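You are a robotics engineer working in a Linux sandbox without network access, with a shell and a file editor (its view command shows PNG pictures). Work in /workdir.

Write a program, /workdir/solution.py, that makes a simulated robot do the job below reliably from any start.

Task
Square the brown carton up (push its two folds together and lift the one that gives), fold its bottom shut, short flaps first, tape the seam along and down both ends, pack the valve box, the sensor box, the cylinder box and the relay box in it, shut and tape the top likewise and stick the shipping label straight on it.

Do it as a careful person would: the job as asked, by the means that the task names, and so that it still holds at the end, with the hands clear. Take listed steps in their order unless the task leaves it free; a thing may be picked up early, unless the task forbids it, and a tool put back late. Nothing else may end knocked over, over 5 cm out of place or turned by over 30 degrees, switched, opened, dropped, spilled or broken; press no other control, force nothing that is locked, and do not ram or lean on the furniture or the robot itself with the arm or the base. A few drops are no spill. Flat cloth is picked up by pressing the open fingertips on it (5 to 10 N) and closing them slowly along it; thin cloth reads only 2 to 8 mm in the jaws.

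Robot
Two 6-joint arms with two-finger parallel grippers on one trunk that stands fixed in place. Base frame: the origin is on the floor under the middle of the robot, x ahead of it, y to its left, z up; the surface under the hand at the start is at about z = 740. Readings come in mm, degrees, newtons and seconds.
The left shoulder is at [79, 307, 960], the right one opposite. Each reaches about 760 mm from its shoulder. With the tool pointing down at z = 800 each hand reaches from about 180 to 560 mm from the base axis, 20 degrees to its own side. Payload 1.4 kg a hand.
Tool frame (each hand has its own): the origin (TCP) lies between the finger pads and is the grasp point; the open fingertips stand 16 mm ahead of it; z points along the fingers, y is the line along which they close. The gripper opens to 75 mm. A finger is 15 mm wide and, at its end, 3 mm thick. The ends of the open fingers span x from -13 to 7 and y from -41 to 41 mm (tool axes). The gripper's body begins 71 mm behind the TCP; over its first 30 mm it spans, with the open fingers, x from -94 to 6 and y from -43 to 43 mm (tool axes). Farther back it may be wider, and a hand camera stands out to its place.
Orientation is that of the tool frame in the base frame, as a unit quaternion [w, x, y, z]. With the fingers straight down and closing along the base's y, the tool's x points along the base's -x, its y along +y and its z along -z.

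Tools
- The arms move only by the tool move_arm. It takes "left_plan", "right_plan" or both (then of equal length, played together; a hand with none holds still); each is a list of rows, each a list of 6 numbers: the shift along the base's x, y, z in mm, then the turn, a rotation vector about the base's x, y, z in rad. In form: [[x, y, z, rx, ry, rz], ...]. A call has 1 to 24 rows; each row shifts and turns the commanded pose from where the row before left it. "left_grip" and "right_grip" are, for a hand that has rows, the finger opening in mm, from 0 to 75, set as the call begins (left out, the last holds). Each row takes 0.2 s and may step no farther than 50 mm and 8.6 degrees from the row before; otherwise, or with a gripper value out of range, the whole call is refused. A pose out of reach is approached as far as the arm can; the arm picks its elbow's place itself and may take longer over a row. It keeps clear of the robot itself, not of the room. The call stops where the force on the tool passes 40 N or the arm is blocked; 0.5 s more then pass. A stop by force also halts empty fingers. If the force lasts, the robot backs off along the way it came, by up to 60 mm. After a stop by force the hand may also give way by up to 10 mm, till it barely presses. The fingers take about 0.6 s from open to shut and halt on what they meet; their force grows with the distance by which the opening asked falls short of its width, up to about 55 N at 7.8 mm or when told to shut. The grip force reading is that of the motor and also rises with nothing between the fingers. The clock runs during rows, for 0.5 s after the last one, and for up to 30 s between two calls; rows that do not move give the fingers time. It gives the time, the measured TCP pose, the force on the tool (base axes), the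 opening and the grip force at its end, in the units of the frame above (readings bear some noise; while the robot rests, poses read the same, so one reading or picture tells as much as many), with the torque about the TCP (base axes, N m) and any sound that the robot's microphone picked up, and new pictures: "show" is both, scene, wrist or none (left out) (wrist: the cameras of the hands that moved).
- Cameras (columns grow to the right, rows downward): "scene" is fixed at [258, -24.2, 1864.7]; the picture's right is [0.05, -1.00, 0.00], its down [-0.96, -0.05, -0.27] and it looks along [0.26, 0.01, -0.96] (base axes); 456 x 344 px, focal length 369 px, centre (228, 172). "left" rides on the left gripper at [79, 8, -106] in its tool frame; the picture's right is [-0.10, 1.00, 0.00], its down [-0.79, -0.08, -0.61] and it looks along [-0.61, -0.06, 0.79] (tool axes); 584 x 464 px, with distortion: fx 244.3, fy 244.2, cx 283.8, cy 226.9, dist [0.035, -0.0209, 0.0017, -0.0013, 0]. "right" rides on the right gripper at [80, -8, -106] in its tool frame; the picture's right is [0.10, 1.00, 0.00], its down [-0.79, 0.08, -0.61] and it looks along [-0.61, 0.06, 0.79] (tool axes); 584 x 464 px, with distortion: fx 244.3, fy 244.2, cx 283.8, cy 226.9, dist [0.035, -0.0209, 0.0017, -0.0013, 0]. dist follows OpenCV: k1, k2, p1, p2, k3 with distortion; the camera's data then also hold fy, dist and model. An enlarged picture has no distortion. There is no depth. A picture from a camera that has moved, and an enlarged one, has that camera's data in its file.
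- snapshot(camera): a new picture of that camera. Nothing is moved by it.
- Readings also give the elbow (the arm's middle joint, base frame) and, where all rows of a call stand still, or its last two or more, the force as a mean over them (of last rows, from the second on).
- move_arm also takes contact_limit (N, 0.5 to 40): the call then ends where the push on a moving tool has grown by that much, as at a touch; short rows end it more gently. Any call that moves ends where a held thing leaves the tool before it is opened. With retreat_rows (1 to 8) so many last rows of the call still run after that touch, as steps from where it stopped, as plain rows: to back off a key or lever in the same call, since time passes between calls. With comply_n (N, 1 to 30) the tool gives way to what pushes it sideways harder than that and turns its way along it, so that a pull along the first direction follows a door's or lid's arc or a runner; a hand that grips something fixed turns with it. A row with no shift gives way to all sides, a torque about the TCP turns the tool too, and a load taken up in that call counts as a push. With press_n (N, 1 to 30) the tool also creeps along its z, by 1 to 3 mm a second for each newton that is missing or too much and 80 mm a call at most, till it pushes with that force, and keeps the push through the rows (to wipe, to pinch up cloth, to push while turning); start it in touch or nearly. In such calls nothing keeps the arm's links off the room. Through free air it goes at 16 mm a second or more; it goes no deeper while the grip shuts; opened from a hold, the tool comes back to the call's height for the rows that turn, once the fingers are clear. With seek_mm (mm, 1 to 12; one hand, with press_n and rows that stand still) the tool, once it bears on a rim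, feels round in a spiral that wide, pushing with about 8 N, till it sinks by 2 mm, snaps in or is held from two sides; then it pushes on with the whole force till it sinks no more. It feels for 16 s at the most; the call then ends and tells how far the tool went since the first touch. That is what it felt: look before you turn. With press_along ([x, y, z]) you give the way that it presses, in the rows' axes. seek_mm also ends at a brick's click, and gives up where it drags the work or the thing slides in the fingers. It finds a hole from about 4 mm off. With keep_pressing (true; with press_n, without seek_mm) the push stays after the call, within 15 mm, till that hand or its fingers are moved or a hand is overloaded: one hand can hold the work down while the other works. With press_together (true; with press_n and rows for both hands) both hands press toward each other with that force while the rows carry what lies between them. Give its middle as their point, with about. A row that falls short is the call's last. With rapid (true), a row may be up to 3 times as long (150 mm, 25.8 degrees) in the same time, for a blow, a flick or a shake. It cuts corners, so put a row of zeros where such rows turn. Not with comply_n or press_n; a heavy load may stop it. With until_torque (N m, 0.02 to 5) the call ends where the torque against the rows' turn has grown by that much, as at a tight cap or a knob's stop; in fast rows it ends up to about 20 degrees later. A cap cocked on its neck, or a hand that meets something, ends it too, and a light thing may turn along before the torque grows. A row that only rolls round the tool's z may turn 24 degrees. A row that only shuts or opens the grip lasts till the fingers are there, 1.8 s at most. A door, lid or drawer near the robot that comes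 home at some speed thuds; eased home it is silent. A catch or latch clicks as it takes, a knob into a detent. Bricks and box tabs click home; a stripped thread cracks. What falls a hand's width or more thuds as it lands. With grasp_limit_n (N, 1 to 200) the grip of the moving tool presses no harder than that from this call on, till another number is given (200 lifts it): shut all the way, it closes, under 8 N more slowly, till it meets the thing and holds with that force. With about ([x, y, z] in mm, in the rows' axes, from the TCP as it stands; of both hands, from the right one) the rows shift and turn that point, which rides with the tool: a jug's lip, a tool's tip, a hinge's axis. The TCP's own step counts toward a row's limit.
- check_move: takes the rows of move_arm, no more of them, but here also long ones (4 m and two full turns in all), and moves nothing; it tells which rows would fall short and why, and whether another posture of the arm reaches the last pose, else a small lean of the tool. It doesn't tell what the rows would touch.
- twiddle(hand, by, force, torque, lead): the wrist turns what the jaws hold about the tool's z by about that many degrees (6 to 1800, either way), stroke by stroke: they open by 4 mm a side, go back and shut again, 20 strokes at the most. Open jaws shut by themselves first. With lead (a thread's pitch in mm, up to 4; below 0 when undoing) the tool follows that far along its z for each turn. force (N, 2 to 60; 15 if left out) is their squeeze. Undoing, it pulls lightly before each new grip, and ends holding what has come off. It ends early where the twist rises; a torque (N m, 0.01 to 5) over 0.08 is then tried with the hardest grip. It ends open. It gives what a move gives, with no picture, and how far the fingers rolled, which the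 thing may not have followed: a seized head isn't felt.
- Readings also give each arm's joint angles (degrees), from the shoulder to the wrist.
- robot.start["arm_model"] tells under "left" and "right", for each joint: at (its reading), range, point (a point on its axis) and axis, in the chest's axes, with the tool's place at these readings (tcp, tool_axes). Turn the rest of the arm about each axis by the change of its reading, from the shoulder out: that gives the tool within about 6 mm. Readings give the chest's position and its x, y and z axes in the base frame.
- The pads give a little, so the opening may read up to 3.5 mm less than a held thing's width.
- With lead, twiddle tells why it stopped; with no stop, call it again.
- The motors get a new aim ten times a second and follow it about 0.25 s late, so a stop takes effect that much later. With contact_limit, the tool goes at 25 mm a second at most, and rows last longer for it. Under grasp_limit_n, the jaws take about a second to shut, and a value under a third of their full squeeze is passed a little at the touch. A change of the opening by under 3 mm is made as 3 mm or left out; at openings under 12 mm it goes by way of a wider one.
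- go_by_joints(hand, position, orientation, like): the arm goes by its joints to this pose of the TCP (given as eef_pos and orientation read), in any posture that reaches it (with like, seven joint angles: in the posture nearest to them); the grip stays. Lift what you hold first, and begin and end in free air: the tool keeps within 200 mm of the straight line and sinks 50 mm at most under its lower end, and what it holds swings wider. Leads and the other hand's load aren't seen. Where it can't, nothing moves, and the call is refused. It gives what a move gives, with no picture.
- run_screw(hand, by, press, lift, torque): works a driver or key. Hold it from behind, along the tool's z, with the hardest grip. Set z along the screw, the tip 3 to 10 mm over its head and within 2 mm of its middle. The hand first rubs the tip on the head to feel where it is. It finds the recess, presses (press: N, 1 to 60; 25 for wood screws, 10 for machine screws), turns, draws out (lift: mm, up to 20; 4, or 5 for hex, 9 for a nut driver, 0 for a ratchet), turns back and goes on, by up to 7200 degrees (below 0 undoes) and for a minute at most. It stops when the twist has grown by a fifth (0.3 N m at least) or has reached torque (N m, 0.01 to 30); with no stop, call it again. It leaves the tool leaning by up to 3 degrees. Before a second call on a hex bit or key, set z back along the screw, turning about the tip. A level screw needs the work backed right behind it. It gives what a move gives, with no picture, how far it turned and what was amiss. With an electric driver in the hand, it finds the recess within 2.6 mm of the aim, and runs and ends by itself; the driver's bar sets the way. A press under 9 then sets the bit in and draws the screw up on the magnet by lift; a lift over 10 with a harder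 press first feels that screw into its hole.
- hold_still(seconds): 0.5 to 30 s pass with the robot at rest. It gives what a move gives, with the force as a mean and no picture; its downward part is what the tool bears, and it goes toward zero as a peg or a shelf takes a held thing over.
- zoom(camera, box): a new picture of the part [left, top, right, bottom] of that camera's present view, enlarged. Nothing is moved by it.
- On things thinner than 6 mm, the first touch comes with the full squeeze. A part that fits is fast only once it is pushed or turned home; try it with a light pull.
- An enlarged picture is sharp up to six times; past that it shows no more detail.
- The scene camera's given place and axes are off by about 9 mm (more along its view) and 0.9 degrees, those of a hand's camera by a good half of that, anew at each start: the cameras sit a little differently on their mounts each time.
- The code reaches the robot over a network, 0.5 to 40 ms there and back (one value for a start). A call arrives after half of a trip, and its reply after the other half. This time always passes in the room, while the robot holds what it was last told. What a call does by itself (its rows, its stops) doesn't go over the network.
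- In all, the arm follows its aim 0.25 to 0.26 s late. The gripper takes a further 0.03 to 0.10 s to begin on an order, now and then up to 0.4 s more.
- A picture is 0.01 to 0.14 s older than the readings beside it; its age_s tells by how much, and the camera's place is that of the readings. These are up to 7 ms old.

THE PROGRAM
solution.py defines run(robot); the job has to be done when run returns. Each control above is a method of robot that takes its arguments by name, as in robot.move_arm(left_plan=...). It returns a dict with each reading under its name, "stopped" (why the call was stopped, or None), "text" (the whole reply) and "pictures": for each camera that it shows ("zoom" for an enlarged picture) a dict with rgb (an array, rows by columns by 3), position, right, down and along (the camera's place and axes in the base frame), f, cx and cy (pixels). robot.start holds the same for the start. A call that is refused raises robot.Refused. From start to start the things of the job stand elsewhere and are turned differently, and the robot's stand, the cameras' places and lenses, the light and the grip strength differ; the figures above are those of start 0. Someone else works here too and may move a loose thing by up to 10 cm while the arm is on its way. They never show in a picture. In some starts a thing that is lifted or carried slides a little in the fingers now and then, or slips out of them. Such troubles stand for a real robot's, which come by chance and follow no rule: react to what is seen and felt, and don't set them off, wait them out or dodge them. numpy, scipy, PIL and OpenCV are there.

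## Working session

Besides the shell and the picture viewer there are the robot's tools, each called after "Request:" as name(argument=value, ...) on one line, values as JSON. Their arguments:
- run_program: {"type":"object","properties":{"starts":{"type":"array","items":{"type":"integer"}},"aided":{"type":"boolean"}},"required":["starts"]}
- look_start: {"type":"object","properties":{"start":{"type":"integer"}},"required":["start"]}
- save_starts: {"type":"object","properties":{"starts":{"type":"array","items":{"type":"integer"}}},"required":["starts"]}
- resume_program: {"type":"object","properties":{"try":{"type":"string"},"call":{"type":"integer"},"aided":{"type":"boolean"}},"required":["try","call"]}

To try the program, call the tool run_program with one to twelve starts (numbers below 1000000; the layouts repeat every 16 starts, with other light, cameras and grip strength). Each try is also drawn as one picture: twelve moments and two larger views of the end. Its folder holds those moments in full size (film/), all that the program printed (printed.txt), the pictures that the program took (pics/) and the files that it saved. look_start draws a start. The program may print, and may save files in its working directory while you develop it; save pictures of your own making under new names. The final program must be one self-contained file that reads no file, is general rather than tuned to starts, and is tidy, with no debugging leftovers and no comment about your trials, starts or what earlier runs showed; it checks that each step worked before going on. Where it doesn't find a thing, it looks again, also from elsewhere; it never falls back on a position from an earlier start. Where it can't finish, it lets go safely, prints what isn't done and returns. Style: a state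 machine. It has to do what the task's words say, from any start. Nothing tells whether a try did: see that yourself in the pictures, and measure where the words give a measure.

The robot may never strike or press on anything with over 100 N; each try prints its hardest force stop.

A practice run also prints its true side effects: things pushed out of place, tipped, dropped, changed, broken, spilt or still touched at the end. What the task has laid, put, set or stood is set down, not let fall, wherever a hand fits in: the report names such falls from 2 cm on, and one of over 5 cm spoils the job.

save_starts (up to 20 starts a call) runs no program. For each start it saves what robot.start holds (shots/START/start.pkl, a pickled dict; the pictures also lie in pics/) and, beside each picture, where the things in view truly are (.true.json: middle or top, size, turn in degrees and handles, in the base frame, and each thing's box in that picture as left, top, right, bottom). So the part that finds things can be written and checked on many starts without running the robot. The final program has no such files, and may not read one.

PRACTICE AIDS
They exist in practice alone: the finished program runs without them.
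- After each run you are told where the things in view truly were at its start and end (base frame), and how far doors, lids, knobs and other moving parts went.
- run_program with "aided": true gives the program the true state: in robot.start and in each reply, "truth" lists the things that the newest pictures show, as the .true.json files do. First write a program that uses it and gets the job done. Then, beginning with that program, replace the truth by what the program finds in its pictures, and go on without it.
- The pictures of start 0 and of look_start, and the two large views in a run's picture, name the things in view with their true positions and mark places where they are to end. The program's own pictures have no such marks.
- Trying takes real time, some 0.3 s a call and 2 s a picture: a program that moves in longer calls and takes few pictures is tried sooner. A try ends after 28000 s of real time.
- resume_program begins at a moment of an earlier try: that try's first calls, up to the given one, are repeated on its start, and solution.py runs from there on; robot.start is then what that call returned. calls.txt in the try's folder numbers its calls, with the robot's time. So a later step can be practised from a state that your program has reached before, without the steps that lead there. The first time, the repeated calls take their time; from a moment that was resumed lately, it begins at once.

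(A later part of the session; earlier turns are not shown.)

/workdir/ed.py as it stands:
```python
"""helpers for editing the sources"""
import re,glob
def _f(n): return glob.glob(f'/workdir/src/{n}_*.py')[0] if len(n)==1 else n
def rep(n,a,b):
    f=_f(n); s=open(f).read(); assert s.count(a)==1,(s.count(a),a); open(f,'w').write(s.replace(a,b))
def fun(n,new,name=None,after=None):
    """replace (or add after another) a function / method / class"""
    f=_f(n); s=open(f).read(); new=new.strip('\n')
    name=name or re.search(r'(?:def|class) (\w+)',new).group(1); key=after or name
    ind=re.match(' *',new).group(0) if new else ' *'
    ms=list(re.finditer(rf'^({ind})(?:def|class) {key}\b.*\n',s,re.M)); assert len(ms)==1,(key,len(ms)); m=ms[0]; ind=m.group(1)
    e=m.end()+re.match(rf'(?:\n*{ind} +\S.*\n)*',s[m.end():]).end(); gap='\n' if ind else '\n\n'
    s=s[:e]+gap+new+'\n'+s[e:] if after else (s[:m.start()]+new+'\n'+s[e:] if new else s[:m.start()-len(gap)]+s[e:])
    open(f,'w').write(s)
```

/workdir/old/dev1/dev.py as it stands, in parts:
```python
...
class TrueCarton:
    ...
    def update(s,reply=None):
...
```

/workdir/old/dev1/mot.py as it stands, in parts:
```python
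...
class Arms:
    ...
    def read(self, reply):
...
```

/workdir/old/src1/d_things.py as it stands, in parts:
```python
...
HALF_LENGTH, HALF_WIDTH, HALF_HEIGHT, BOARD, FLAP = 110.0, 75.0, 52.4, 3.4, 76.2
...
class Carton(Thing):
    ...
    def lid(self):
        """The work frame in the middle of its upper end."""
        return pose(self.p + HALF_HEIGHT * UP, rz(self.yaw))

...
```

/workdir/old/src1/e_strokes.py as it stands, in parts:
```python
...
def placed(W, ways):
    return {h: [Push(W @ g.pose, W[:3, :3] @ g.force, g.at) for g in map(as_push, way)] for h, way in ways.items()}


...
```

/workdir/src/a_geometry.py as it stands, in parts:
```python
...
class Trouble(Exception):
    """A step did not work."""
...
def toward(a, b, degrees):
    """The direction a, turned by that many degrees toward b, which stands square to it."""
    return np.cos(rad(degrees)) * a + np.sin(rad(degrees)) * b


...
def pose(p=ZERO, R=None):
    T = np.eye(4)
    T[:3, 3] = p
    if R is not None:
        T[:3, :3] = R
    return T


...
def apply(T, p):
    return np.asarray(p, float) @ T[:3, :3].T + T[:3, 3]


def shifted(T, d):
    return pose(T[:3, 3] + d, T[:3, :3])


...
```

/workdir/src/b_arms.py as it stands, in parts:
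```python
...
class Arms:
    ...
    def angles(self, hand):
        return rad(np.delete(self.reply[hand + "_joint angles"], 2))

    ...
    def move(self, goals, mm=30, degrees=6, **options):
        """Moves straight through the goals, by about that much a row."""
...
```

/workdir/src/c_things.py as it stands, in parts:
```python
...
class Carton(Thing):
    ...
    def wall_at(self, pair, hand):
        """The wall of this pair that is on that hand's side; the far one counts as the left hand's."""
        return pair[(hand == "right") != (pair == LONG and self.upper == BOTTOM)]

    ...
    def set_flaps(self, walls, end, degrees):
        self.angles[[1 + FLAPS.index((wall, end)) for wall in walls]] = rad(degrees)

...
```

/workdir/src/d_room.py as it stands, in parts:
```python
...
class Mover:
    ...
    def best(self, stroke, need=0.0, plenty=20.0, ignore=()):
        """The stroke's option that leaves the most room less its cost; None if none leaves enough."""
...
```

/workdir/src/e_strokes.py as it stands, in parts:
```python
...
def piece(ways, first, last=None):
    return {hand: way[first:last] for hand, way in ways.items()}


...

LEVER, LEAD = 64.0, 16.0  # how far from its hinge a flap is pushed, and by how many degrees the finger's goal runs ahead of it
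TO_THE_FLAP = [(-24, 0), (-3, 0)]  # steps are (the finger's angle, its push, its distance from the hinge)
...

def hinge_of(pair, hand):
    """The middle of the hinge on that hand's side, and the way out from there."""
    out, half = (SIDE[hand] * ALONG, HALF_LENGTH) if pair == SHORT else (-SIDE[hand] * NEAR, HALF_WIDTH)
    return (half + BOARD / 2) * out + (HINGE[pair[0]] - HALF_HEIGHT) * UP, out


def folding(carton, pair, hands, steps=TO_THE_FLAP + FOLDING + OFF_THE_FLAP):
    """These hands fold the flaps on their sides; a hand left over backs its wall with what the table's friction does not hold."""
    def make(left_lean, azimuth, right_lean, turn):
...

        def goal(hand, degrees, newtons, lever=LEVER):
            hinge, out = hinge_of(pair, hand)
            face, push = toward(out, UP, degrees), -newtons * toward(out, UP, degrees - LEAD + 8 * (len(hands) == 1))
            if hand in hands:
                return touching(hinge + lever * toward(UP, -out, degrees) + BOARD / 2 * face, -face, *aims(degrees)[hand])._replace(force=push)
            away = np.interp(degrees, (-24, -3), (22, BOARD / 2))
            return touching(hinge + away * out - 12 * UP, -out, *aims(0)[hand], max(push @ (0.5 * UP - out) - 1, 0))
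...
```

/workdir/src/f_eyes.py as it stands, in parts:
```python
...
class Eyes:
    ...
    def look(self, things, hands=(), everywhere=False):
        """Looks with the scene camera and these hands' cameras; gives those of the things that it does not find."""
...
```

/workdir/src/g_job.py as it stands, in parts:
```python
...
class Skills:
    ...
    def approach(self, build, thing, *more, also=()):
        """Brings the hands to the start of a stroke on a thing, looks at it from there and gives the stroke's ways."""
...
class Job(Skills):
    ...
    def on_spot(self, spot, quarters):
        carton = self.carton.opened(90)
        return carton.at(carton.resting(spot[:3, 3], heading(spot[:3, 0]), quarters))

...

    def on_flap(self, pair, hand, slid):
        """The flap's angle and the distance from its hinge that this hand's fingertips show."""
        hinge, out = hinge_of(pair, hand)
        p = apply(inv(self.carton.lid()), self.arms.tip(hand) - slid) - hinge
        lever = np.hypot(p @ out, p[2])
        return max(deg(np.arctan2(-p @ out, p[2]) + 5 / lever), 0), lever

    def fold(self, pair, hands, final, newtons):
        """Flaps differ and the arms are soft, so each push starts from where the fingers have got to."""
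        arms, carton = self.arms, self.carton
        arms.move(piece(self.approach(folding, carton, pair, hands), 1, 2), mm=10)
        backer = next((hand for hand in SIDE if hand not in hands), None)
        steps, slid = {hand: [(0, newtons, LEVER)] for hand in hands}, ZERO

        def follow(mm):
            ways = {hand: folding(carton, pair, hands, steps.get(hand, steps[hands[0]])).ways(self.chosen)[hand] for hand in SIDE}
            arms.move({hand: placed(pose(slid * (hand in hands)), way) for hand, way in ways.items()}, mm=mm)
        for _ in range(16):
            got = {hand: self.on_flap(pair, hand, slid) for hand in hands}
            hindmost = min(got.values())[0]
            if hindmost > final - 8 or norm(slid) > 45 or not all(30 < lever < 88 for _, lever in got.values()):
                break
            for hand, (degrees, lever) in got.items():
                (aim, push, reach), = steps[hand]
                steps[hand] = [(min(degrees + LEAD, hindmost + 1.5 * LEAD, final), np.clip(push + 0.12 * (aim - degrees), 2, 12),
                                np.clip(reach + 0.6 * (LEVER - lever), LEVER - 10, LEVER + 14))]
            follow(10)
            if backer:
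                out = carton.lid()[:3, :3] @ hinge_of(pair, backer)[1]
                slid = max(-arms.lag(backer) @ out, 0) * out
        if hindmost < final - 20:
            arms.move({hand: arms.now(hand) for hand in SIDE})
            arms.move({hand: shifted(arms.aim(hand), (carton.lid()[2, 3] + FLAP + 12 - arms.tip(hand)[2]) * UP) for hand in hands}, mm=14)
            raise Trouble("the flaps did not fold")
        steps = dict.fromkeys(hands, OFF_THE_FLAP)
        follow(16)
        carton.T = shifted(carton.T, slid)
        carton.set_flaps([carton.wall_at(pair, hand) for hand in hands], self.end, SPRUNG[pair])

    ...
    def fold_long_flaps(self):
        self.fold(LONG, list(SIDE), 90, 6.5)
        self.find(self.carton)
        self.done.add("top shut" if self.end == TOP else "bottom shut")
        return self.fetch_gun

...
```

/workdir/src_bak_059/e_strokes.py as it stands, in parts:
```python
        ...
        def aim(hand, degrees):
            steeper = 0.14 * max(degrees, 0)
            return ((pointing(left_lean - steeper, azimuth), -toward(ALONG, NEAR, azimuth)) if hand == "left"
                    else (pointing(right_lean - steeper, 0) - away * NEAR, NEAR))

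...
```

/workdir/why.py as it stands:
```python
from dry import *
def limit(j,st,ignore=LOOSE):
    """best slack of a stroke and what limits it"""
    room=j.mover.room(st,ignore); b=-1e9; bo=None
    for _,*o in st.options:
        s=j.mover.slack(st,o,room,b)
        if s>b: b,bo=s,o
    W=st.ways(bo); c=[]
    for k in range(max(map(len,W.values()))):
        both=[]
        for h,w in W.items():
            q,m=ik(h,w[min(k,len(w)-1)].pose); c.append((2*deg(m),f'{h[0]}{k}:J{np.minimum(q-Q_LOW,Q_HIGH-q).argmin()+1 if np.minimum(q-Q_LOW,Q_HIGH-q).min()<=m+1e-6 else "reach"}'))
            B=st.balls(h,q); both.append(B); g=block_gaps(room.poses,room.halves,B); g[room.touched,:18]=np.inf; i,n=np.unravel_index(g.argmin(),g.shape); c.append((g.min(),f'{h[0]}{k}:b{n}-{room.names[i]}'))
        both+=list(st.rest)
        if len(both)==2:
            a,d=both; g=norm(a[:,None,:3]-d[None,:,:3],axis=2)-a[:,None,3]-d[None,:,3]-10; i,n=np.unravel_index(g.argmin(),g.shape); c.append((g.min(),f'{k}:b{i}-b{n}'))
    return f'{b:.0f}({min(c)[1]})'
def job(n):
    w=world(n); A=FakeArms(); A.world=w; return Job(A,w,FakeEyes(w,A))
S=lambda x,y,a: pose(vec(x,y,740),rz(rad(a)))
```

```bash
cd /workdir; ./lg 069_start7 92 | cut -c1-170 | sed 's/roll-\?180 //; s/sq.. //'; ./lg 070_start5 54 | grep -v "grip t\|crease t\|approach t" | cut -c1-170 | sed 's/roll-\?180 //; s/sq.. //'
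```

```text
 [92] L at[0 -111 46] lag[-3 1 8] F[0 0 0] R at[3 113 50] lag[-3 -2 2] F[0 1 1] C[2 2 0] y133 lb100 rb97
 [94] L at[0 -89 55] lag[-2 2 5] F[0 0 0] R at[1 87 58] lag[-1 0 3] F[0 0 0] C[2 2 0] y133 lb100 rb97
 [96] L at[-3 -70 54] lag[-2 0 8] F[-2 6 -2] R at[2 56 59] lag[0 4 1] F[0 -5 0] C[1 5 2] y135 roll-178 lb100 rb97 fb18 bb13
 [98] L at[-2 -64 55] lag[-2 10 7] F[-1 7 -3] R at[2 40 49] lag[0 -4 5] F[0 -7 -2] C[1 9 0] y136 lb100 rb97 fb38 bb15
 [100] L at[-2 -53 50] lag[-1 7 7] F[0 7 -3] R at[2 21 37] lag[0 -6 7] F[0 -6 -3] C[0 12 0] y136 lb100 rb97 fb57 bb28 ft2
 [102] L at[3 -18 35] lag[-4 -15 12] F[2 4 -3] R at[1 8 30] lag[0 -4 5] F[0 -4 -2] C[1 11 0] y136 lb100 rb97 fb69 bb64 ft2
 [104] L at[9 10 13] lag[-7 -22 2] F[0 0 -5] R at[-1 6 14] lag[1 5 1] F[0 0 -3] C[0 -3 -1] y136 lb100 rb97 fb82 bb58 ft-2 bt11
 [106] L at[-3 -68 47] lag[1 -1 -6] F[0 0 -1] R at[-25 150 40] lag[-1 0 0] F[0 1 2] C[10 -40 12] y126 roll-169 lb100 rb97 fb40 bb21
 [108] park t176 L lag[0 1 1] F[0 0 1] g0.0 R lag[1 0 1] F[1 0 3] g0.0 | (491,-23,818) y84 roll-90 lb94 rb94 fb48 bb48
 search carton 0.51 (456,-22,818) y92 roll90 lb94 rb94 fb48 bb48
 [109] look cpu1.6 carton (461,-18,818) y88 roll90 lb94 rb94 fb48 bb48 err [-29.6 5.3 -0.1] [-11.8 -179.4 0.1] 205/251;
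== [109] fetch_gun t176 wall21 pics12
== [109] end t176 wall21 pics12
 [54] look lr cpu0.5 carton (429,-124,867) y118 ft2 err [1.7 -5.5 0.5] [0 0.1 -0.3] 528/538;
 [55] L at[118 1 57] lag[0 -1 1] F[0 0 0] R at[-123 3 -20] lag[0 0 3] F[0 0 0] C[6 -1 -1] y118 
 [57] L at[87 5 60] lag[6 1 -7] F[-3 0 -1] R at[-120 4 -25] lag[-4 -1 2] F[2 1 0] C[6 -4 5] y117 lb17
 [59] L at[75 6 47] lag[2 0 -2] F[-3 0 -2] R at[-119 6 -20] lag[-2 0 3] F[2 1 0] C[4 -5 0] y118 lb34
 [61] L at[64 6 38] lag[-1 -1 -4] F[-4 0 -4] R at[-120 5 -20] lag[0 1 3] F[0 1 0] C[3 -5 0] y118 lb48
 [63] L at[55 7 27] lag[-1 -1 -4] F[-3 0 -5] R at[-121 4 -20] lag[1 1 3] F[0 1 0] C[2 -5 0] y118 lb62 fb-2
 [65] L at[49 6 9] lag[-1 0 3] F[-1 0 -4] R at[-121 4 -20] lag[1 1 3] F[0 1 0] C[2 -5 0] y117 lb81 ft2
 [67] L at[46 7 -12] lag[-3 -2 5] F[0 0 -3] R at[-121 3 -20] lag[1 1 2] F[0 1 0] C[2 -5 0] y117 lb103 ft2
 [69] L at[49 6 -26] lag[-5 0 3] F[0 0 -4] R at[-121 3 -20] lag[1 1 2] F[0 1 0] C[2 -5 0] y117 lb116 ft2
 [71] L at[143 9 48] lag[0 -2 0] F[0 0 0] R at[-140 3 -18] lag[-1 1 1] F[0 0 0] C[3 -5 0] y117 lb59
 [77] look lr cpu0.4 carton (434,-125,867) y117 lb59 err [1.7 -5.8 0.4] [-0.1 0 -0.2] 566/571;
 [78] L at[135 1 -21] lag[-1 -1 3] F[0 0 -1] R at[-150 3 45] lag[1 0 6] F[0 0 0] C[6 -1 0] y117 lb59
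 [80] L at[113 1 -19] lag[0 0 1] F[0 0 1] R at[-126 2 54] lag[-1 1 4] F[-1 0 1] C[6 -1 -1] y117 lb59
 [82] L at[112 1 -19] lag[1 0 1] F[-3 0 0] R at[-100 6 59] lag[-5 0 0] F[4 0 -1] C[6 -3 1] y118 lb59 rb17
 [84] L at[112 1 -18] lag[1 0 0] F[-2 0 0] R at[-84 5 50] lag[-2 0 1] F[3 0 -2] C[7 -2 -1] y118 lb59 rb34
 [86] L at[112 1 -18] lag[0 0 0] F[0 0 0] R at[-70 4 37] lag[-1 0 1] F[3 0 -3] C[7 -2 0] y118 lb59 rb52
 [88] L at[112 0 -19] lag[0 1 1] F[-1 0 0] R at[-61 4 24] lag[1 1 -1] F[2 0 -4] C[7 -2 0] y118 lb59 rb67
 [90] L at[112 1 -19] lag[0 0 1] F[0 0 1] R at[-56 5 6] lag[1 0 1] F[1 0 -3] C[7 -3 0] y117 lb59 rb84
 [92] L at[112 1 -19] lag[0 1 1] F[0 0 1] R at[-57 5 -12] lag[4 0 2] F[0 0 -4] C[7 -3 0] y117 lb59 rb101
 [94] L at[112 1 -19] lag[0 1 1] F[0 0 1] R at[-55 8 -30] lag[1 -3 6] F[-1 0 -1] C[7 -3 0] y117 lb59 rb115
 [96] L at[135 2 -21] lag[-2 -2 3] F[1 0 1] R at[-148 7 52] lag[0 -1 -1] F[0 0 0] C[6 -3 0] y118 lb59 rb58
 [102] look r cpu0.3 carton (437,-124,867) y117 lb57 rb56 fb-3 err [2.5 -5.5 0.5] [0.1 0.2 -0.2] 389/413;
 [112] look r cpu0.3 carton (436,-123,867) y117 lb93 rb56 fb-2 err [2.3 -5 0.5] [0.2 0.1 -0.2] 348/368;
== [117] fold_long_flaps t164 wall57 pics29
 refuted feeder 8/22
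 search feeder 0.13 None
 [122] look lr cpu0.9 carton (443,-152,867) y132 lb92 rb93 err [3.1 -4.6 0.3] [0.2 0 -0.3] 409/413;
 [123] L at[-6 -107 48] lag[1 1 6] F[0 0 0] R at[-7 115 50] lag[2 -1 2] F[1 -2 -2] C[6 -1 0] y132 lb98 rb96
 [125] L at[-5 -86 55] lag[0 0 6] F[0 0 0] R at[-5 90 59] lag[0 0 2] F[0 0 0] C[6 -1 0] y132 lb98 rb96
 [127] L at[-6 -68 54] lag[-3 -3 9] F[-2 6 -1] R at[-6 57 60] lag[4 3 0] F[0 -5 1] C[5 6 2] y136 roll-179 lb98 rb96 fb20 bb13
 [129] L at[-6 -62 54] lag[-2 10 6] F[-1 7 -2] R at[-5 39 48] lag[3 -3 6] F[1 -6 -1] C[5 10 0] y136 lb98 rb96 fb40 bb16
 [131] L at[-6 -50 50] lag[-2 9 6] F[0 7 -2] R at[-5 27 34] lag[2 -10 9] F[1 -6 -2] C[5 10 0] y136 lb98 rb96 fb59 bb29
 [133] L at[-2 -22 36] lag[-4 -6 9] F[2 5 -2] R at[-5 18 22] lag[1 -12 13] F[1 -6 -4] C[5 8 0] y136 lb98 rb96 fb73 bb59 bt2
 [135] L at[7 -1 3] lag[-11 -17 16] F[2 0 -3] R at[-8 -4 5] lag[2 -1 5] F[0 0 -2] C[5 7 0] y136 lb98 rb96 fb88 bb90 bt3
 [137] L at[-17 -173 37] lag[-1 0 0] F[0 0 0] R at[-6 43 40] lag[3 4 -5] F[0 0 -1] C[6 67 17] y136 roll162 lb98 rb96 fb47 bb45 ft3
 [139] park t184 L lag[0 0 1] F[0 0 2] g0.0 R lag[0 -1 0] F[0 0 0] g0.0 | (312,-315,819) y131 roll90 lb97 rb95 fb44 bb44
 search carton 0.27 None
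 refuted carton 73/366
 search carton 0.52 (312,-322,818) y132 roll90 lb92 rb93 fb48 bb48
 [140] look cpu4.2 carton (311,-321,818) y131 roll90 lb92 rb93 fb48 bb48 rt2 err [-0.6 -5.2 -0.3] [-0.1 0 -0.2] 257/257;
== [140] fetch_gun t184 wall85 pics41
== [140] end t184 wall85 pics41
```

```bash
cd /workdir; cat > /tmp/e.py <<'E'
from ed import *
import re
s=open('src/e_strokes.py').read()
a=s.index('LEVER, LEAD ='); b=s.index('def hinge_of')
s=s[:a]+'''LEAD = 16.0  # by how many degrees the finger's goal runs ahead of the flap; steps are (that angle, the push)
TO_THE_FLAP = [(-22, 0), (-3, 0)]
FOLDING = [(30, 6), (60, 6), (90, 6)]
OFF_THE_FLAP = [(80, 0), (55, 0), (35, 0), (22, 0, 20)]


'''+s[b:]
open('src/e_strokes.py','w').write(s)
rep('e','''        def goal(hand, degrees, newtons, lever=LEVER):
            hinge, out = hinge_of(pair, hand)
            face, push = toward(out, UP, degrees), -newtons * toward(out, UP, degrees - LEAD + 8 * (len(hands) == 1))
''','''        def goal(hand, degrees, newtons, clear=0.0):
            hinge, out = hinge_of(pair, hand)
            lever = np.interp(degrees, (25, 75), (64, 55)) + clear
            face, push = toward(out, UP, degrees), -newtons * toward(out, UP, degrees - np.interp(degrees, (40, 90), (6 * len(hands), 0)))
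''')
rep('e','away = np.interp(degrees, (-24, -3), (22, BOARD / 2))','away = np.interp(degrees, (-22, -3), (22, BOARD / 2)) + clear')
fun('g','''
    def on_flap(self, pair, hand, slid):
        """The flap's angle as this hand's fingertips show it."""
        hinge, out = hinge_of(pair, hand)
        p = apply(inv(self.carton.lid()), self.arms.tip(hand) - slid) - hinge
        return max(deg(np.arctan2(-p @ out, p[2]) + 5 / np.hypot(p @ out, p[2])), 0)
''')
fun('g','''
    def fold(self, pair, hands, final, newtons):
        """Flaps differ and the arms are soft, so each push starts from where the fingers have got to."""
        arms, carton = self.arms, self.carton
        arms.move(piece(self.approach(folding, carton, pair, hands), 1, 2), mm=10)
        sag = {hand: arms.lag(hand) * UP for hand in SIDE}
        steps, got, slid = {hand: [(0, newtons)] for hand in hands}, dict.fromkeys(hands, 0), ZERO

        def follow(mm):
            ways = {hand: folding(carton, pair, hands, steps.get(hand, steps[hands[0]])).ways(self.chosen)[hand] for hand in SIDE}
            arms.move({hand: placed(pose(sag[hand] + slid * (hand in hands)), way) for hand, way in ways.items()}, mm=mm)
        for _ in range(13):
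            for hand, [(aim, push)] in steps.items():
                steps[hand] = [(min(got[hand] + LEAD, min(got.values()) + 1.5 * LEAD, final), np.clip(push + 0.1 * (aim - got[hand]), newtons - 1, 11))]
            follow(10)
            for backer in set(SIDE) - set(hands):
                out = carton.lid()[:3, :3] @ hinge_of(pair, backer)[1]
                slid = max(-arms.lag(backer) @ out, 0) * out
            got = {hand: self.on_flap(pair, hand, slid) for hand in hands}
            if min(got.values()) > final - 9 or norm(slid) > 45 or max(norm(arms.lag(hand)) for hand in hands) > 40:
                break
        if min(got.values()) < final - 22:
            arms.move({hand: arms.now(hand) for hand in SIDE})
            arms.move({hand: shifted(arms.aim(hand), (carton.lid()[2, 3] + FLAP + 12 - arms.tip(hand)[2]) * UP) for hand in hands}, mm=14)
            raise Trouble("the flaps did not fold")
        steps = dict.fromkeys(hands, OFF_THE_FLAP)
        follow(14)
        carton.T = shifted(carton.T, slid)
        carton.set_flaps([carton.wall_at(pair, hand) for hand in hands], self.end, SPRUNG[pair])
''')
rep('g','self.fold(LONG, list(SIDE), 90, 6.5)','self.fold(LONG, list(SIDE), 96, 7)')
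E
PYTHONPATH=. python /tmp/e.py; cat > t1.py <<'E'
from why import *
j=job(3); j.carton.angles[0]=rad(90)
for x,y,a in ((455,-150,125),(455,-150,133),(470,-150,135),(430,-150,128),(475,-165,128)):
    c=j.on_spot(S(x,y,a),2); c.set_flaps(SHORT,c.upper,94); st=folding(c,LONG,list(SIDE)); print(x,y,a,limit(j,st),j.mover.best(st,ignore=LOOSE))
for x,y,a in ((430,-130,118),(440,-230,112),(485,-130,112)):
    c=j.on_spot(S(x,y,a),2); print(x,y,a,limit(j,folding(c,SHORT,['left'])),end=' '); c.set_flaps(['left'],c.upper,58); print(limit(j,folding(c,SHORT,['right'])))
E
python t1.py
```

```text
455 -150 125 21(l0:Jreach) [52, 171, 48, 90]
455 -150 133 24(4:b9-b1) [52, 160, 48, 110]
470 -150 135 24(4:b9-b1) [52, 160, 48, 110]
430 -150 128 25(4:b9-b10) [52, 160, 48, 110]
475 -165 128 14(4:b22-b23) [52, 171, 48, 110]
430 -130 118 28(r1:b19-card) 13(r4:b19-card)
440 -230 112 28(r1:b19-card) 12(r4:b18-card)
485 -130 112 28(r1:b19-card) 13(r4:b19-card)
```

Request:
resume_program(try="066_start7", call=85, aided=true)

```text
start 7: the program ran to its end; ended at 177 s after 28 calls; force stops 0; side effects: none; picture: runs/071_start7/film.png
truly, at the start (base frame, mm): brown carton middle [547.0, -290.0, 742.0], turned -105.0 degrees; valve box middle [527.0, 158.0, 758.0], turned -95.0 degrees; brown carton inside top [504.0, -278.0, 818.0], turned -105.0 degrees; sensor box middle [637.0, -102.0, 754.0], turned 167.0 degrees; cylinder box middle [498.0, 29.0, 756.0], turned 55.0 degrees; relay box middle [664.0, 148.0, 757.0], turned 91.0 degrees; shipping label middle [740.0, -58.0, 815.0], turned -75.0 degrees; brown carton front bottom flap middle [461.0, -266.0, 742.0], turned to 0.0 degrees (shut 90.0, open 0.0); brown carton back bottom flap middle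 [421.0, -411.0, 751.0], turned to 0.0 degrees (shut 90.0, open 0.0); brown carton left bottom flap middle [474.0, -234.0, 748.0], turned to 0.0 degrees (shut 90.0, open 0.0); brown carton back wall middle [507.0, -434.0, 751.0], turned to 178.0 degrees (shut 90.0, open 0.0); brown carton left wall middle [556.0, -256.0, 748.0], turned to 2.0 degrees (shut 90.0, open 0.0); brown carton front top flap middle [632.0, -314.0, 742.0], turned to 0.0 degrees (shut 90.0, open 0.0); brown carton left top flap middle [638.0, -279.0, 748.0], turned to 0.0 degrees (shut 90.0, open 0.0); brown carton back top flap middle [592.0, -458.0, 751.0], turned to 0.0 degrees (shut 90.0, open 0.0)
truly, at the end (base frame, mm): brown carton middle [389.0, -235.0, 866.0], turned -41.0 degrees; valve box middle [527.0, 158.0, 758.0], turned -95.0 degrees; brown carton inside top [439.0, -177.0, 911.0], turned -41.0 degrees; sensor box middle [637.0, -102.0, 754.0], turned 167.0 degrees; cylinder box middle [426.0, 174.0, 756.0], turned 60.0 degrees; relay box middle [664.0, 148.0, 757.0], turned 91.0 degrees; shipping label middle [740.0, -58.0, 815.0], turned -75.0 degrees
truly, parts that move: brown carton front bottom flap turns from 90 (shut) to 0 (open) degrees: 0 at the start, -1.3 to 90.6 on the way, 47.2 at the end; brown carton back bottom flap turns from 90 (shut) to 0 (open) degrees: 0 at the start, 0 to 50.4 on the way, 25.3 at the end; brown carton left bottom flap turns from 90 (shut) to 0 (open) degrees: 0 at the start, 0 to 100.1 on the way, 100 at the end; brown carton back wall turns from 90 (shut) to 0 (open) degrees: 178 at the start, 91.4 to 178 on the way, 92.6 at the end; brown carton left wall turns from 90 (shut) to 0 (open) degrees: 2 at the start, 2 to 88.6 on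 the way, 87.4 at the end; brown carton front top flap turns from 90 (shut) to 0 (open) degrees: 0 at the start, 0 to 9.6 on the way, 2 at the end; brown carton left top flap turns from 90 (shut) to 0 (open) degrees: 0 at the start, 0 to 1.3 on the way, 1.3 at the end; brown carton back top flap turns from 90 (shut) to 0 (open) degrees: 0 at the start, -3.5 to 0.9 on the way, -1 at the end
```

```bash
cd /workdir; ./lg 071_start7 94 | cut -c1-170 | sed 's/roll-\?180 //; s/sq.. //; s/lb.* rb[0-9]* //'
```

```text
 [94] L at[0 -88 55] lag[-2 1 6] F[-1 0 -1] R at[1 87 58] lag[-1 0 3] F[0 1 1] C[2 2 0] y133 lb100 rb97
 [96] L at[-3 -71 53] lag[-5 -2 12] F[-2 7 -1] R at[2 55 60] lag[2 4 1] F[0 -6 -1] C[2 7 2] y138 roll-178 fb19 bb13
 [98] L at[-3 -66 54] lag[-4 5 7] F[-2 7 -3] R at[2 39 48] lag[2 -3 8] F[0 -6 -1] C[1 11 0] y138 fb39 bb15
 [100] L at[-3 -63 51] lag[-4 7 3] F[-2 7 -5] R at[2 25 35] lag[0 -5 7] F[0 -5 -3] C[1 14 0] y138 fb57 bb19 ft2
 [102] L at[-2 -54 47] lag[-3 0 3] F[-1 7 -5] R at[3 22 26] lag[0 -7 9] F[0 -5 -4] C[0 16 0] y138 fb66 bb30 ft4 bt-2
 [104] L at[1 -46 31] lag[-6 -1 9] F[0 5 -6] R at[2 19 19] lag[0 -7 8] F[0 -3 -4] C[0 16 0] y138 fb75 bb50 ft4 bt-2
 [106] L at[1 -71 14] lag[-7 17 12] F[1 5 -7] R at[3 6 4] lag[-1 -11 11] F[0 -2 -4] C[-1 28 -1] y138 fb91 bb39 ft10 bt-3
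 [108] L at[-2 -79 2] lag[-5 28 10] F[0 3 -8] R at[1 -2 3] lag[0 -5 1] F[0 0 -4] C[-1 29 -1] y138 fb91 bb25 ft9 bt-4
 [110] L at[-9 -92 85] lag[-1 0 0] F[0 0 0] R at[4 10 79] lag[0 1 2] F[0 1 1] C[-2 40 0] y139 fb47 bb25
 [112] park t176 L lag[2 0 0] F[0 0 1] g0.0 R lag[-1 1 2] F[0 0 1] g0.0 | ?
 search carton 0.58 (444,-178,867) y137 fb48 bb48
 [113] look cpu1.5 carton (445,-174,867) y140 fb48 bb48 err ? 245/258;
== [113] fetch_gun t176 wall27 pics14
== [113] end t176 wall27 pics14
```

```bash
cd /workdir; cat > /tmp/e.py <<'E'
from ed import *
rep('e','degrees - np.interp(degrees, (40, 90), (6 * len(hands), 0))','degrees - 6 * len(hands)')
rep('e','np.interp(degrees, (25, 75), (64, 55))','np.interp(degrees, (30, 80), (65, 57))')
fun('g','''
    def on_flap(self, pair, hand):
        """The flap's angle as this hand's fingertips show it."""
        hinge, out = hinge_of(pair, hand)
        p = apply(inv(self.carton.lid()), self.arms.tip(hand)) - hinge
        degrees = max(deg(np.arctan2(-p @ out, p[2]) + 5 / np.hypot(p @ out, p[2])), 0)
        self.carton.set_flaps([self.carton.wall_at(pair, hand)], self.end, degrees)
        return degrees
''')
fun('g','''
    def fold(self, pair, hands, final, newtons):
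        """Flaps differ, the arms are soft and the carton slides, so each push starts from where they have got to."""
        arms, carton = self.arms, self.carton
        arms.move(piece(self.approach(folding, carton, pair, hands), 1, 2), mm=10)
        first, sag = carton.at(carton.T), {hand: pose(arms.lag(hand) * UP) for hand in SIDE}
        steps, got = {hand: [(0, newtons + 0.5 * SIDE[hand])] for hand in hands}, dict.fromkeys(hands, 0)

        def follow(mm):
            ways = folding(first, pair, hands, steps[hands[0]]).ways(self.chosen)
            ways.update({hand: placed(sag[hand], folding(carton, pair, hands, steps[hand]).ways(self.chosen)[hand]) for hand in hands})
            arms.move(ways, mm=mm)
        for _ in range(13):
            for hand, [(aim, push)] in steps.items():
                steps[hand] = [(min(got[hand] + LEAD, min(got.values()) + 1.5 * LEAD, final), np.clip(push + 0.1 * (aim - got[hand]), newtons - 1, 11))]
            follow(10)
            if len(hands) == 1:
                out = first.lid()[:3, :3] @ hinge_of(pair, OTHER[hands[0]])[1]
                carton.T = shifted(first.T, max(-arms.lag(OTHER[hands[0]]) @ out, 0) * out)
            elif min(self.on_flap(pair, hand) for hand in hands) < final - 5:
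                self.eyes.look([carton], ["left"])
            got = {hand: self.on_flap(pair, hand) for hand in hands}
            if min(got.values()) > final - 9 or norm(carton.p - first.p) > 45 or max(norm(arms.lag(hand)) for hand in hands) > 40:
                break
        if min(got.values()) < final - 22:
            arms.move({hand: arms.now(hand) for hand in SIDE})
            arms.move({hand: shifted(arms.aim(hand), (carton.lid()[2, 3] + FLAP + 12 - arms.tip(hand)[2]) * UP) for hand in hands}, mm=14)
            raise Trouble("the flaps did not fold")
        steps = dict.fromkeys(hands, [(final, newtons + 1)] + OFF_THE_FLAP)
        follow(14)
        carton.set_flaps([carton.wall_at(pair, hand) for hand in hands], self.end, SPRUNG[pair])
''')
rep('g','self.fold(LONG, list(SIDE), 96, 7)','self.fold(LONG, list(SIDE), 94, 7)')
E
PYTHONPATH=. python /tmp/e.py
```

```text
(no output)
```

Request:
resume_program(try="066_start7", call=85, aided=true)

```text
start 7: the program ran to its end; ended at 184 s after 43 calls; force stops 0; side effects: none; picture: runs/072_start7/film.png
truly, at the start (base frame, mm): brown carton middle [547.0, -290.0, 742.0], turned -105.0 degrees; valve box middle [527.0, 158.0, 758.0], turned -95.0 degrees; brown carton inside top [504.0, -278.0, 818.0], turned -105.0 degrees; sensor box middle [637.0, -102.0, 754.0], turned 167.0 degrees; cylinder box middle [498.0, 29.0, 756.0], turned 55.0 degrees; relay box middle [664.0, 148.0, 757.0], turned 91.0 degrees; shipping label middle [740.0, -58.0, 815.0], turned -75.0 degrees; brown carton front bottom flap middle [461.0, -266.0, 742.0], turned to 0.0 degrees (shut 90.0, open 0.0); brown carton back bottom flap middle [421.0, -411.0, 751.0], turned to 0.0 degrees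 (shut 90.0, open 0.0); brown carton left bottom flap middle [474.0, -234.0, 748.0], turned to 0.0 degrees (shut 90.0, open 0.0); brown carton back wall middle [507.0, -434.0, 751.0], turned to 178.0 degrees (shut 90.0, open 0.0); brown carton left wall middle [556.0, -256.0, 748.0], turned to 2.0 degrees (shut 90.0, open 0.0); brown carton front top flap middle [632.0, -314.0, 742.0], turned to 0.0 degrees (shut 90.0, open 0.0); brown carton left top flap middle [638.0, -279.0, 748.0], turned to 0.0 degrees (shut 90.0, open 0.0); brown carton back top flap middle [592.0, -458.0, 751.0], turned to 0.0 degrees (shut 90.0, open 0.0)
truly, at the end (base frame, mm): brown carton middle [408.0, -206.0, 866.0], turned -35.0 degrees; valve box middle [527.0, 158.0, 758.0], turned -95.0 degrees; brown carton inside top [451.0, -143.0, 911.0], turned -35.0 degrees; sensor box middle [637.0, -102.0, 754.0], turned 167.0 degrees; cylinder box middle [426.0, 174.0, 756.0], turned 60.0 degrees; relay box middle [664.0, 148.0, 757.0], turned 91.0 degrees; shipping label middle [740.0, -58.0, 815.0], turned -75.0 degrees
truly, parts that move: brown carton front bottom flap turns from 90 (shut) to 0 (open) degrees: 0 at the start, -1.3 to 49.9 on the way, 25.3 at the end; brown carton back bottom flap turns from 90 (shut) to 0 (open) degrees: 0 at the start, 0 to 31.1 on the way, 24.7 at the end; brown carton left bottom flap turns from 90 (shut) to 0 (open) degrees: 0 at the start, 0 to 100.1 on the way, 100 at the end; brown carton back wall turns from 90 (shut) to 0 (open) degrees: 178 at the start, 91.4 to 178 on the way, 92.6 at the end; brown carton left wall turns from 90 (shut) to 0 (open) degrees: 2 at the start, 2 to 88.6 on the way, 87.4 at the end; brown carton front top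 flap turns from 90 (shut) to 0 (open) degrees: 0 at the start, -0.1 to 5.8 on the way, -0.1 at the end; brown carton left top flap turns from 90 (shut) to 0 (open) degrees: 0 at the start, 0 to 1.3 on the way, 1.2 at the end; brown carton back top flap turns from 90 (shut) to 0 (open) degrees: 0 at the start, -0.1 to 2.1 on the way, 2.1 at the end
fold_long_flaps: the flaps did not fold
```

```bash
cd /workdir; ./lg 072_start7 94 | cut -c1-170 | sed 's/roll-\?180 //; s/sq.. //; s/lb.* rb[0-9]* //'
```

```text
 [94] L at[-2 -89 56] lag[0 2 6] F[0 0 0] R at[2 88 60] lag[-2 -1 2] F[0 1 1] C[2 2 0] y133 lb100 rb97
 [96] L at[-3 -67 55] lag[-3 -7 12] F[-1 7 -2] R at[2 57 59] lag[1 1 4] F[0 -5 1] C[2 8 0] y136 roll-179 fb20 bb13
 [100] look l cpu0.3 carton (464,-155,867) y135 fb15 bb13 err [1.7 0.6 -0.1] [0.2 -0.3 -0.9] 188/194;
 [101] L at[-2 -66 54] lag[-4 -1 10] F[-1 7 -2] R at[2 34 46] lag[-1 -6 7] F[0 -6 -1] C[2 15 0] y140 fb43 bb16 ft3
 [105] look l cpu0.3 carton (454,-161,867) y138 fb36 bb17 err [1.9 3.8 0.5] [-0.3 0.1 -2] 190/216;
 [106] L at[-2 -55 51] lag[-4 -6 10] F[0 7 -3] R at[1 26 43] lag[-1 -3 6] F[0 -5 -1] C[2 14 -1] y143 fb50 bb31 ft6
 [110] look l cpu0.3 carton (445,-168,867) y142 fb45 bb32 ft5 err [2.4 1.4 0.7] [0.2 -0.2 -0.7] 196/220;
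 [111] L at[25 14 26] lag[-27 -48 27] F[2 1 0] R at[1 29 42] lag[-3 6 -3] F[-1 -2 -3] C[4 -5 0] y146 fb49 bb25
 refuted feeder 96/185
 search feeder 0.65 (772,-58,777) y10
 refuted feeder 97/178
 [115] look l cpu0.7 carton (447,-167,867) y143 fb49 bb70 rt3 ft4 err [1.5 -5.1 0.3] [0.1 -0.1 -2.9] 165/252;
 [116] L at[27 16 24] lag[-1 1 2] F[0 0 0] R at[2 32 46] lag[-1 0 -4] F[0 0 -1] C[5 -7 0] y146 fb45 bb25 rt3
 [118] L at[23 34 92] lag[0 -1 -2] F[0 0 0] R at[0 47 87] lag[-2 1 -2] F[0 0 0] C[8 -22 0] y146 fb25 bb25 rt3
!! fold_long_flaps: the flaps did not fold
 [120] back_off t178 L lag[0 0 -1] F[0 0 0] g0.0 R lag[1 -1 -1] F[0 -1 1] g0.0 | (454,-144,866) y146 fb25 bb25 rt3
 search carton 0.36 (456,-154,867) y143 fb54 bb76 rt3 ft4
 [124] look lr cpu1.6 carton (452,-156,867) y139 fb39 bb71 rt4 ft6 err [-2.3 -11.5 0.5] [0 0 -6.5] 205/344;
 [125] park t183 L lag[1 0 0] F[0 0 0] g0.0 R lag[-1 -2 -1] F[0 0 0] g0.0 | ?
 [126] look cpu0.1 tape gun (613,-697,769) y8 err ? 11/11; valve box (534,157,758) y84 err [6.7 -0.8 0] [0 -0.1 -1] 52/52; sensor box (639,-104,754) y167 err [2.3 -1.9 0]
 [127] park t184 L lag[0 0 2] F[0 0 3] g0.0 R lag[0 0 2] F[0 0 0] g0.0 
 search carton 0.52 (456,-154,867) y144 fb39 bb71 rt4 ft6
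 [128] look cpu1.5 carton (457,-147,867) y145 fb34 bb73 rt2 ft3 err ? 198/258;
== [128] fold_long_flaps t184 wall41 pics24
== [128] end t184 wall41 pics24
```

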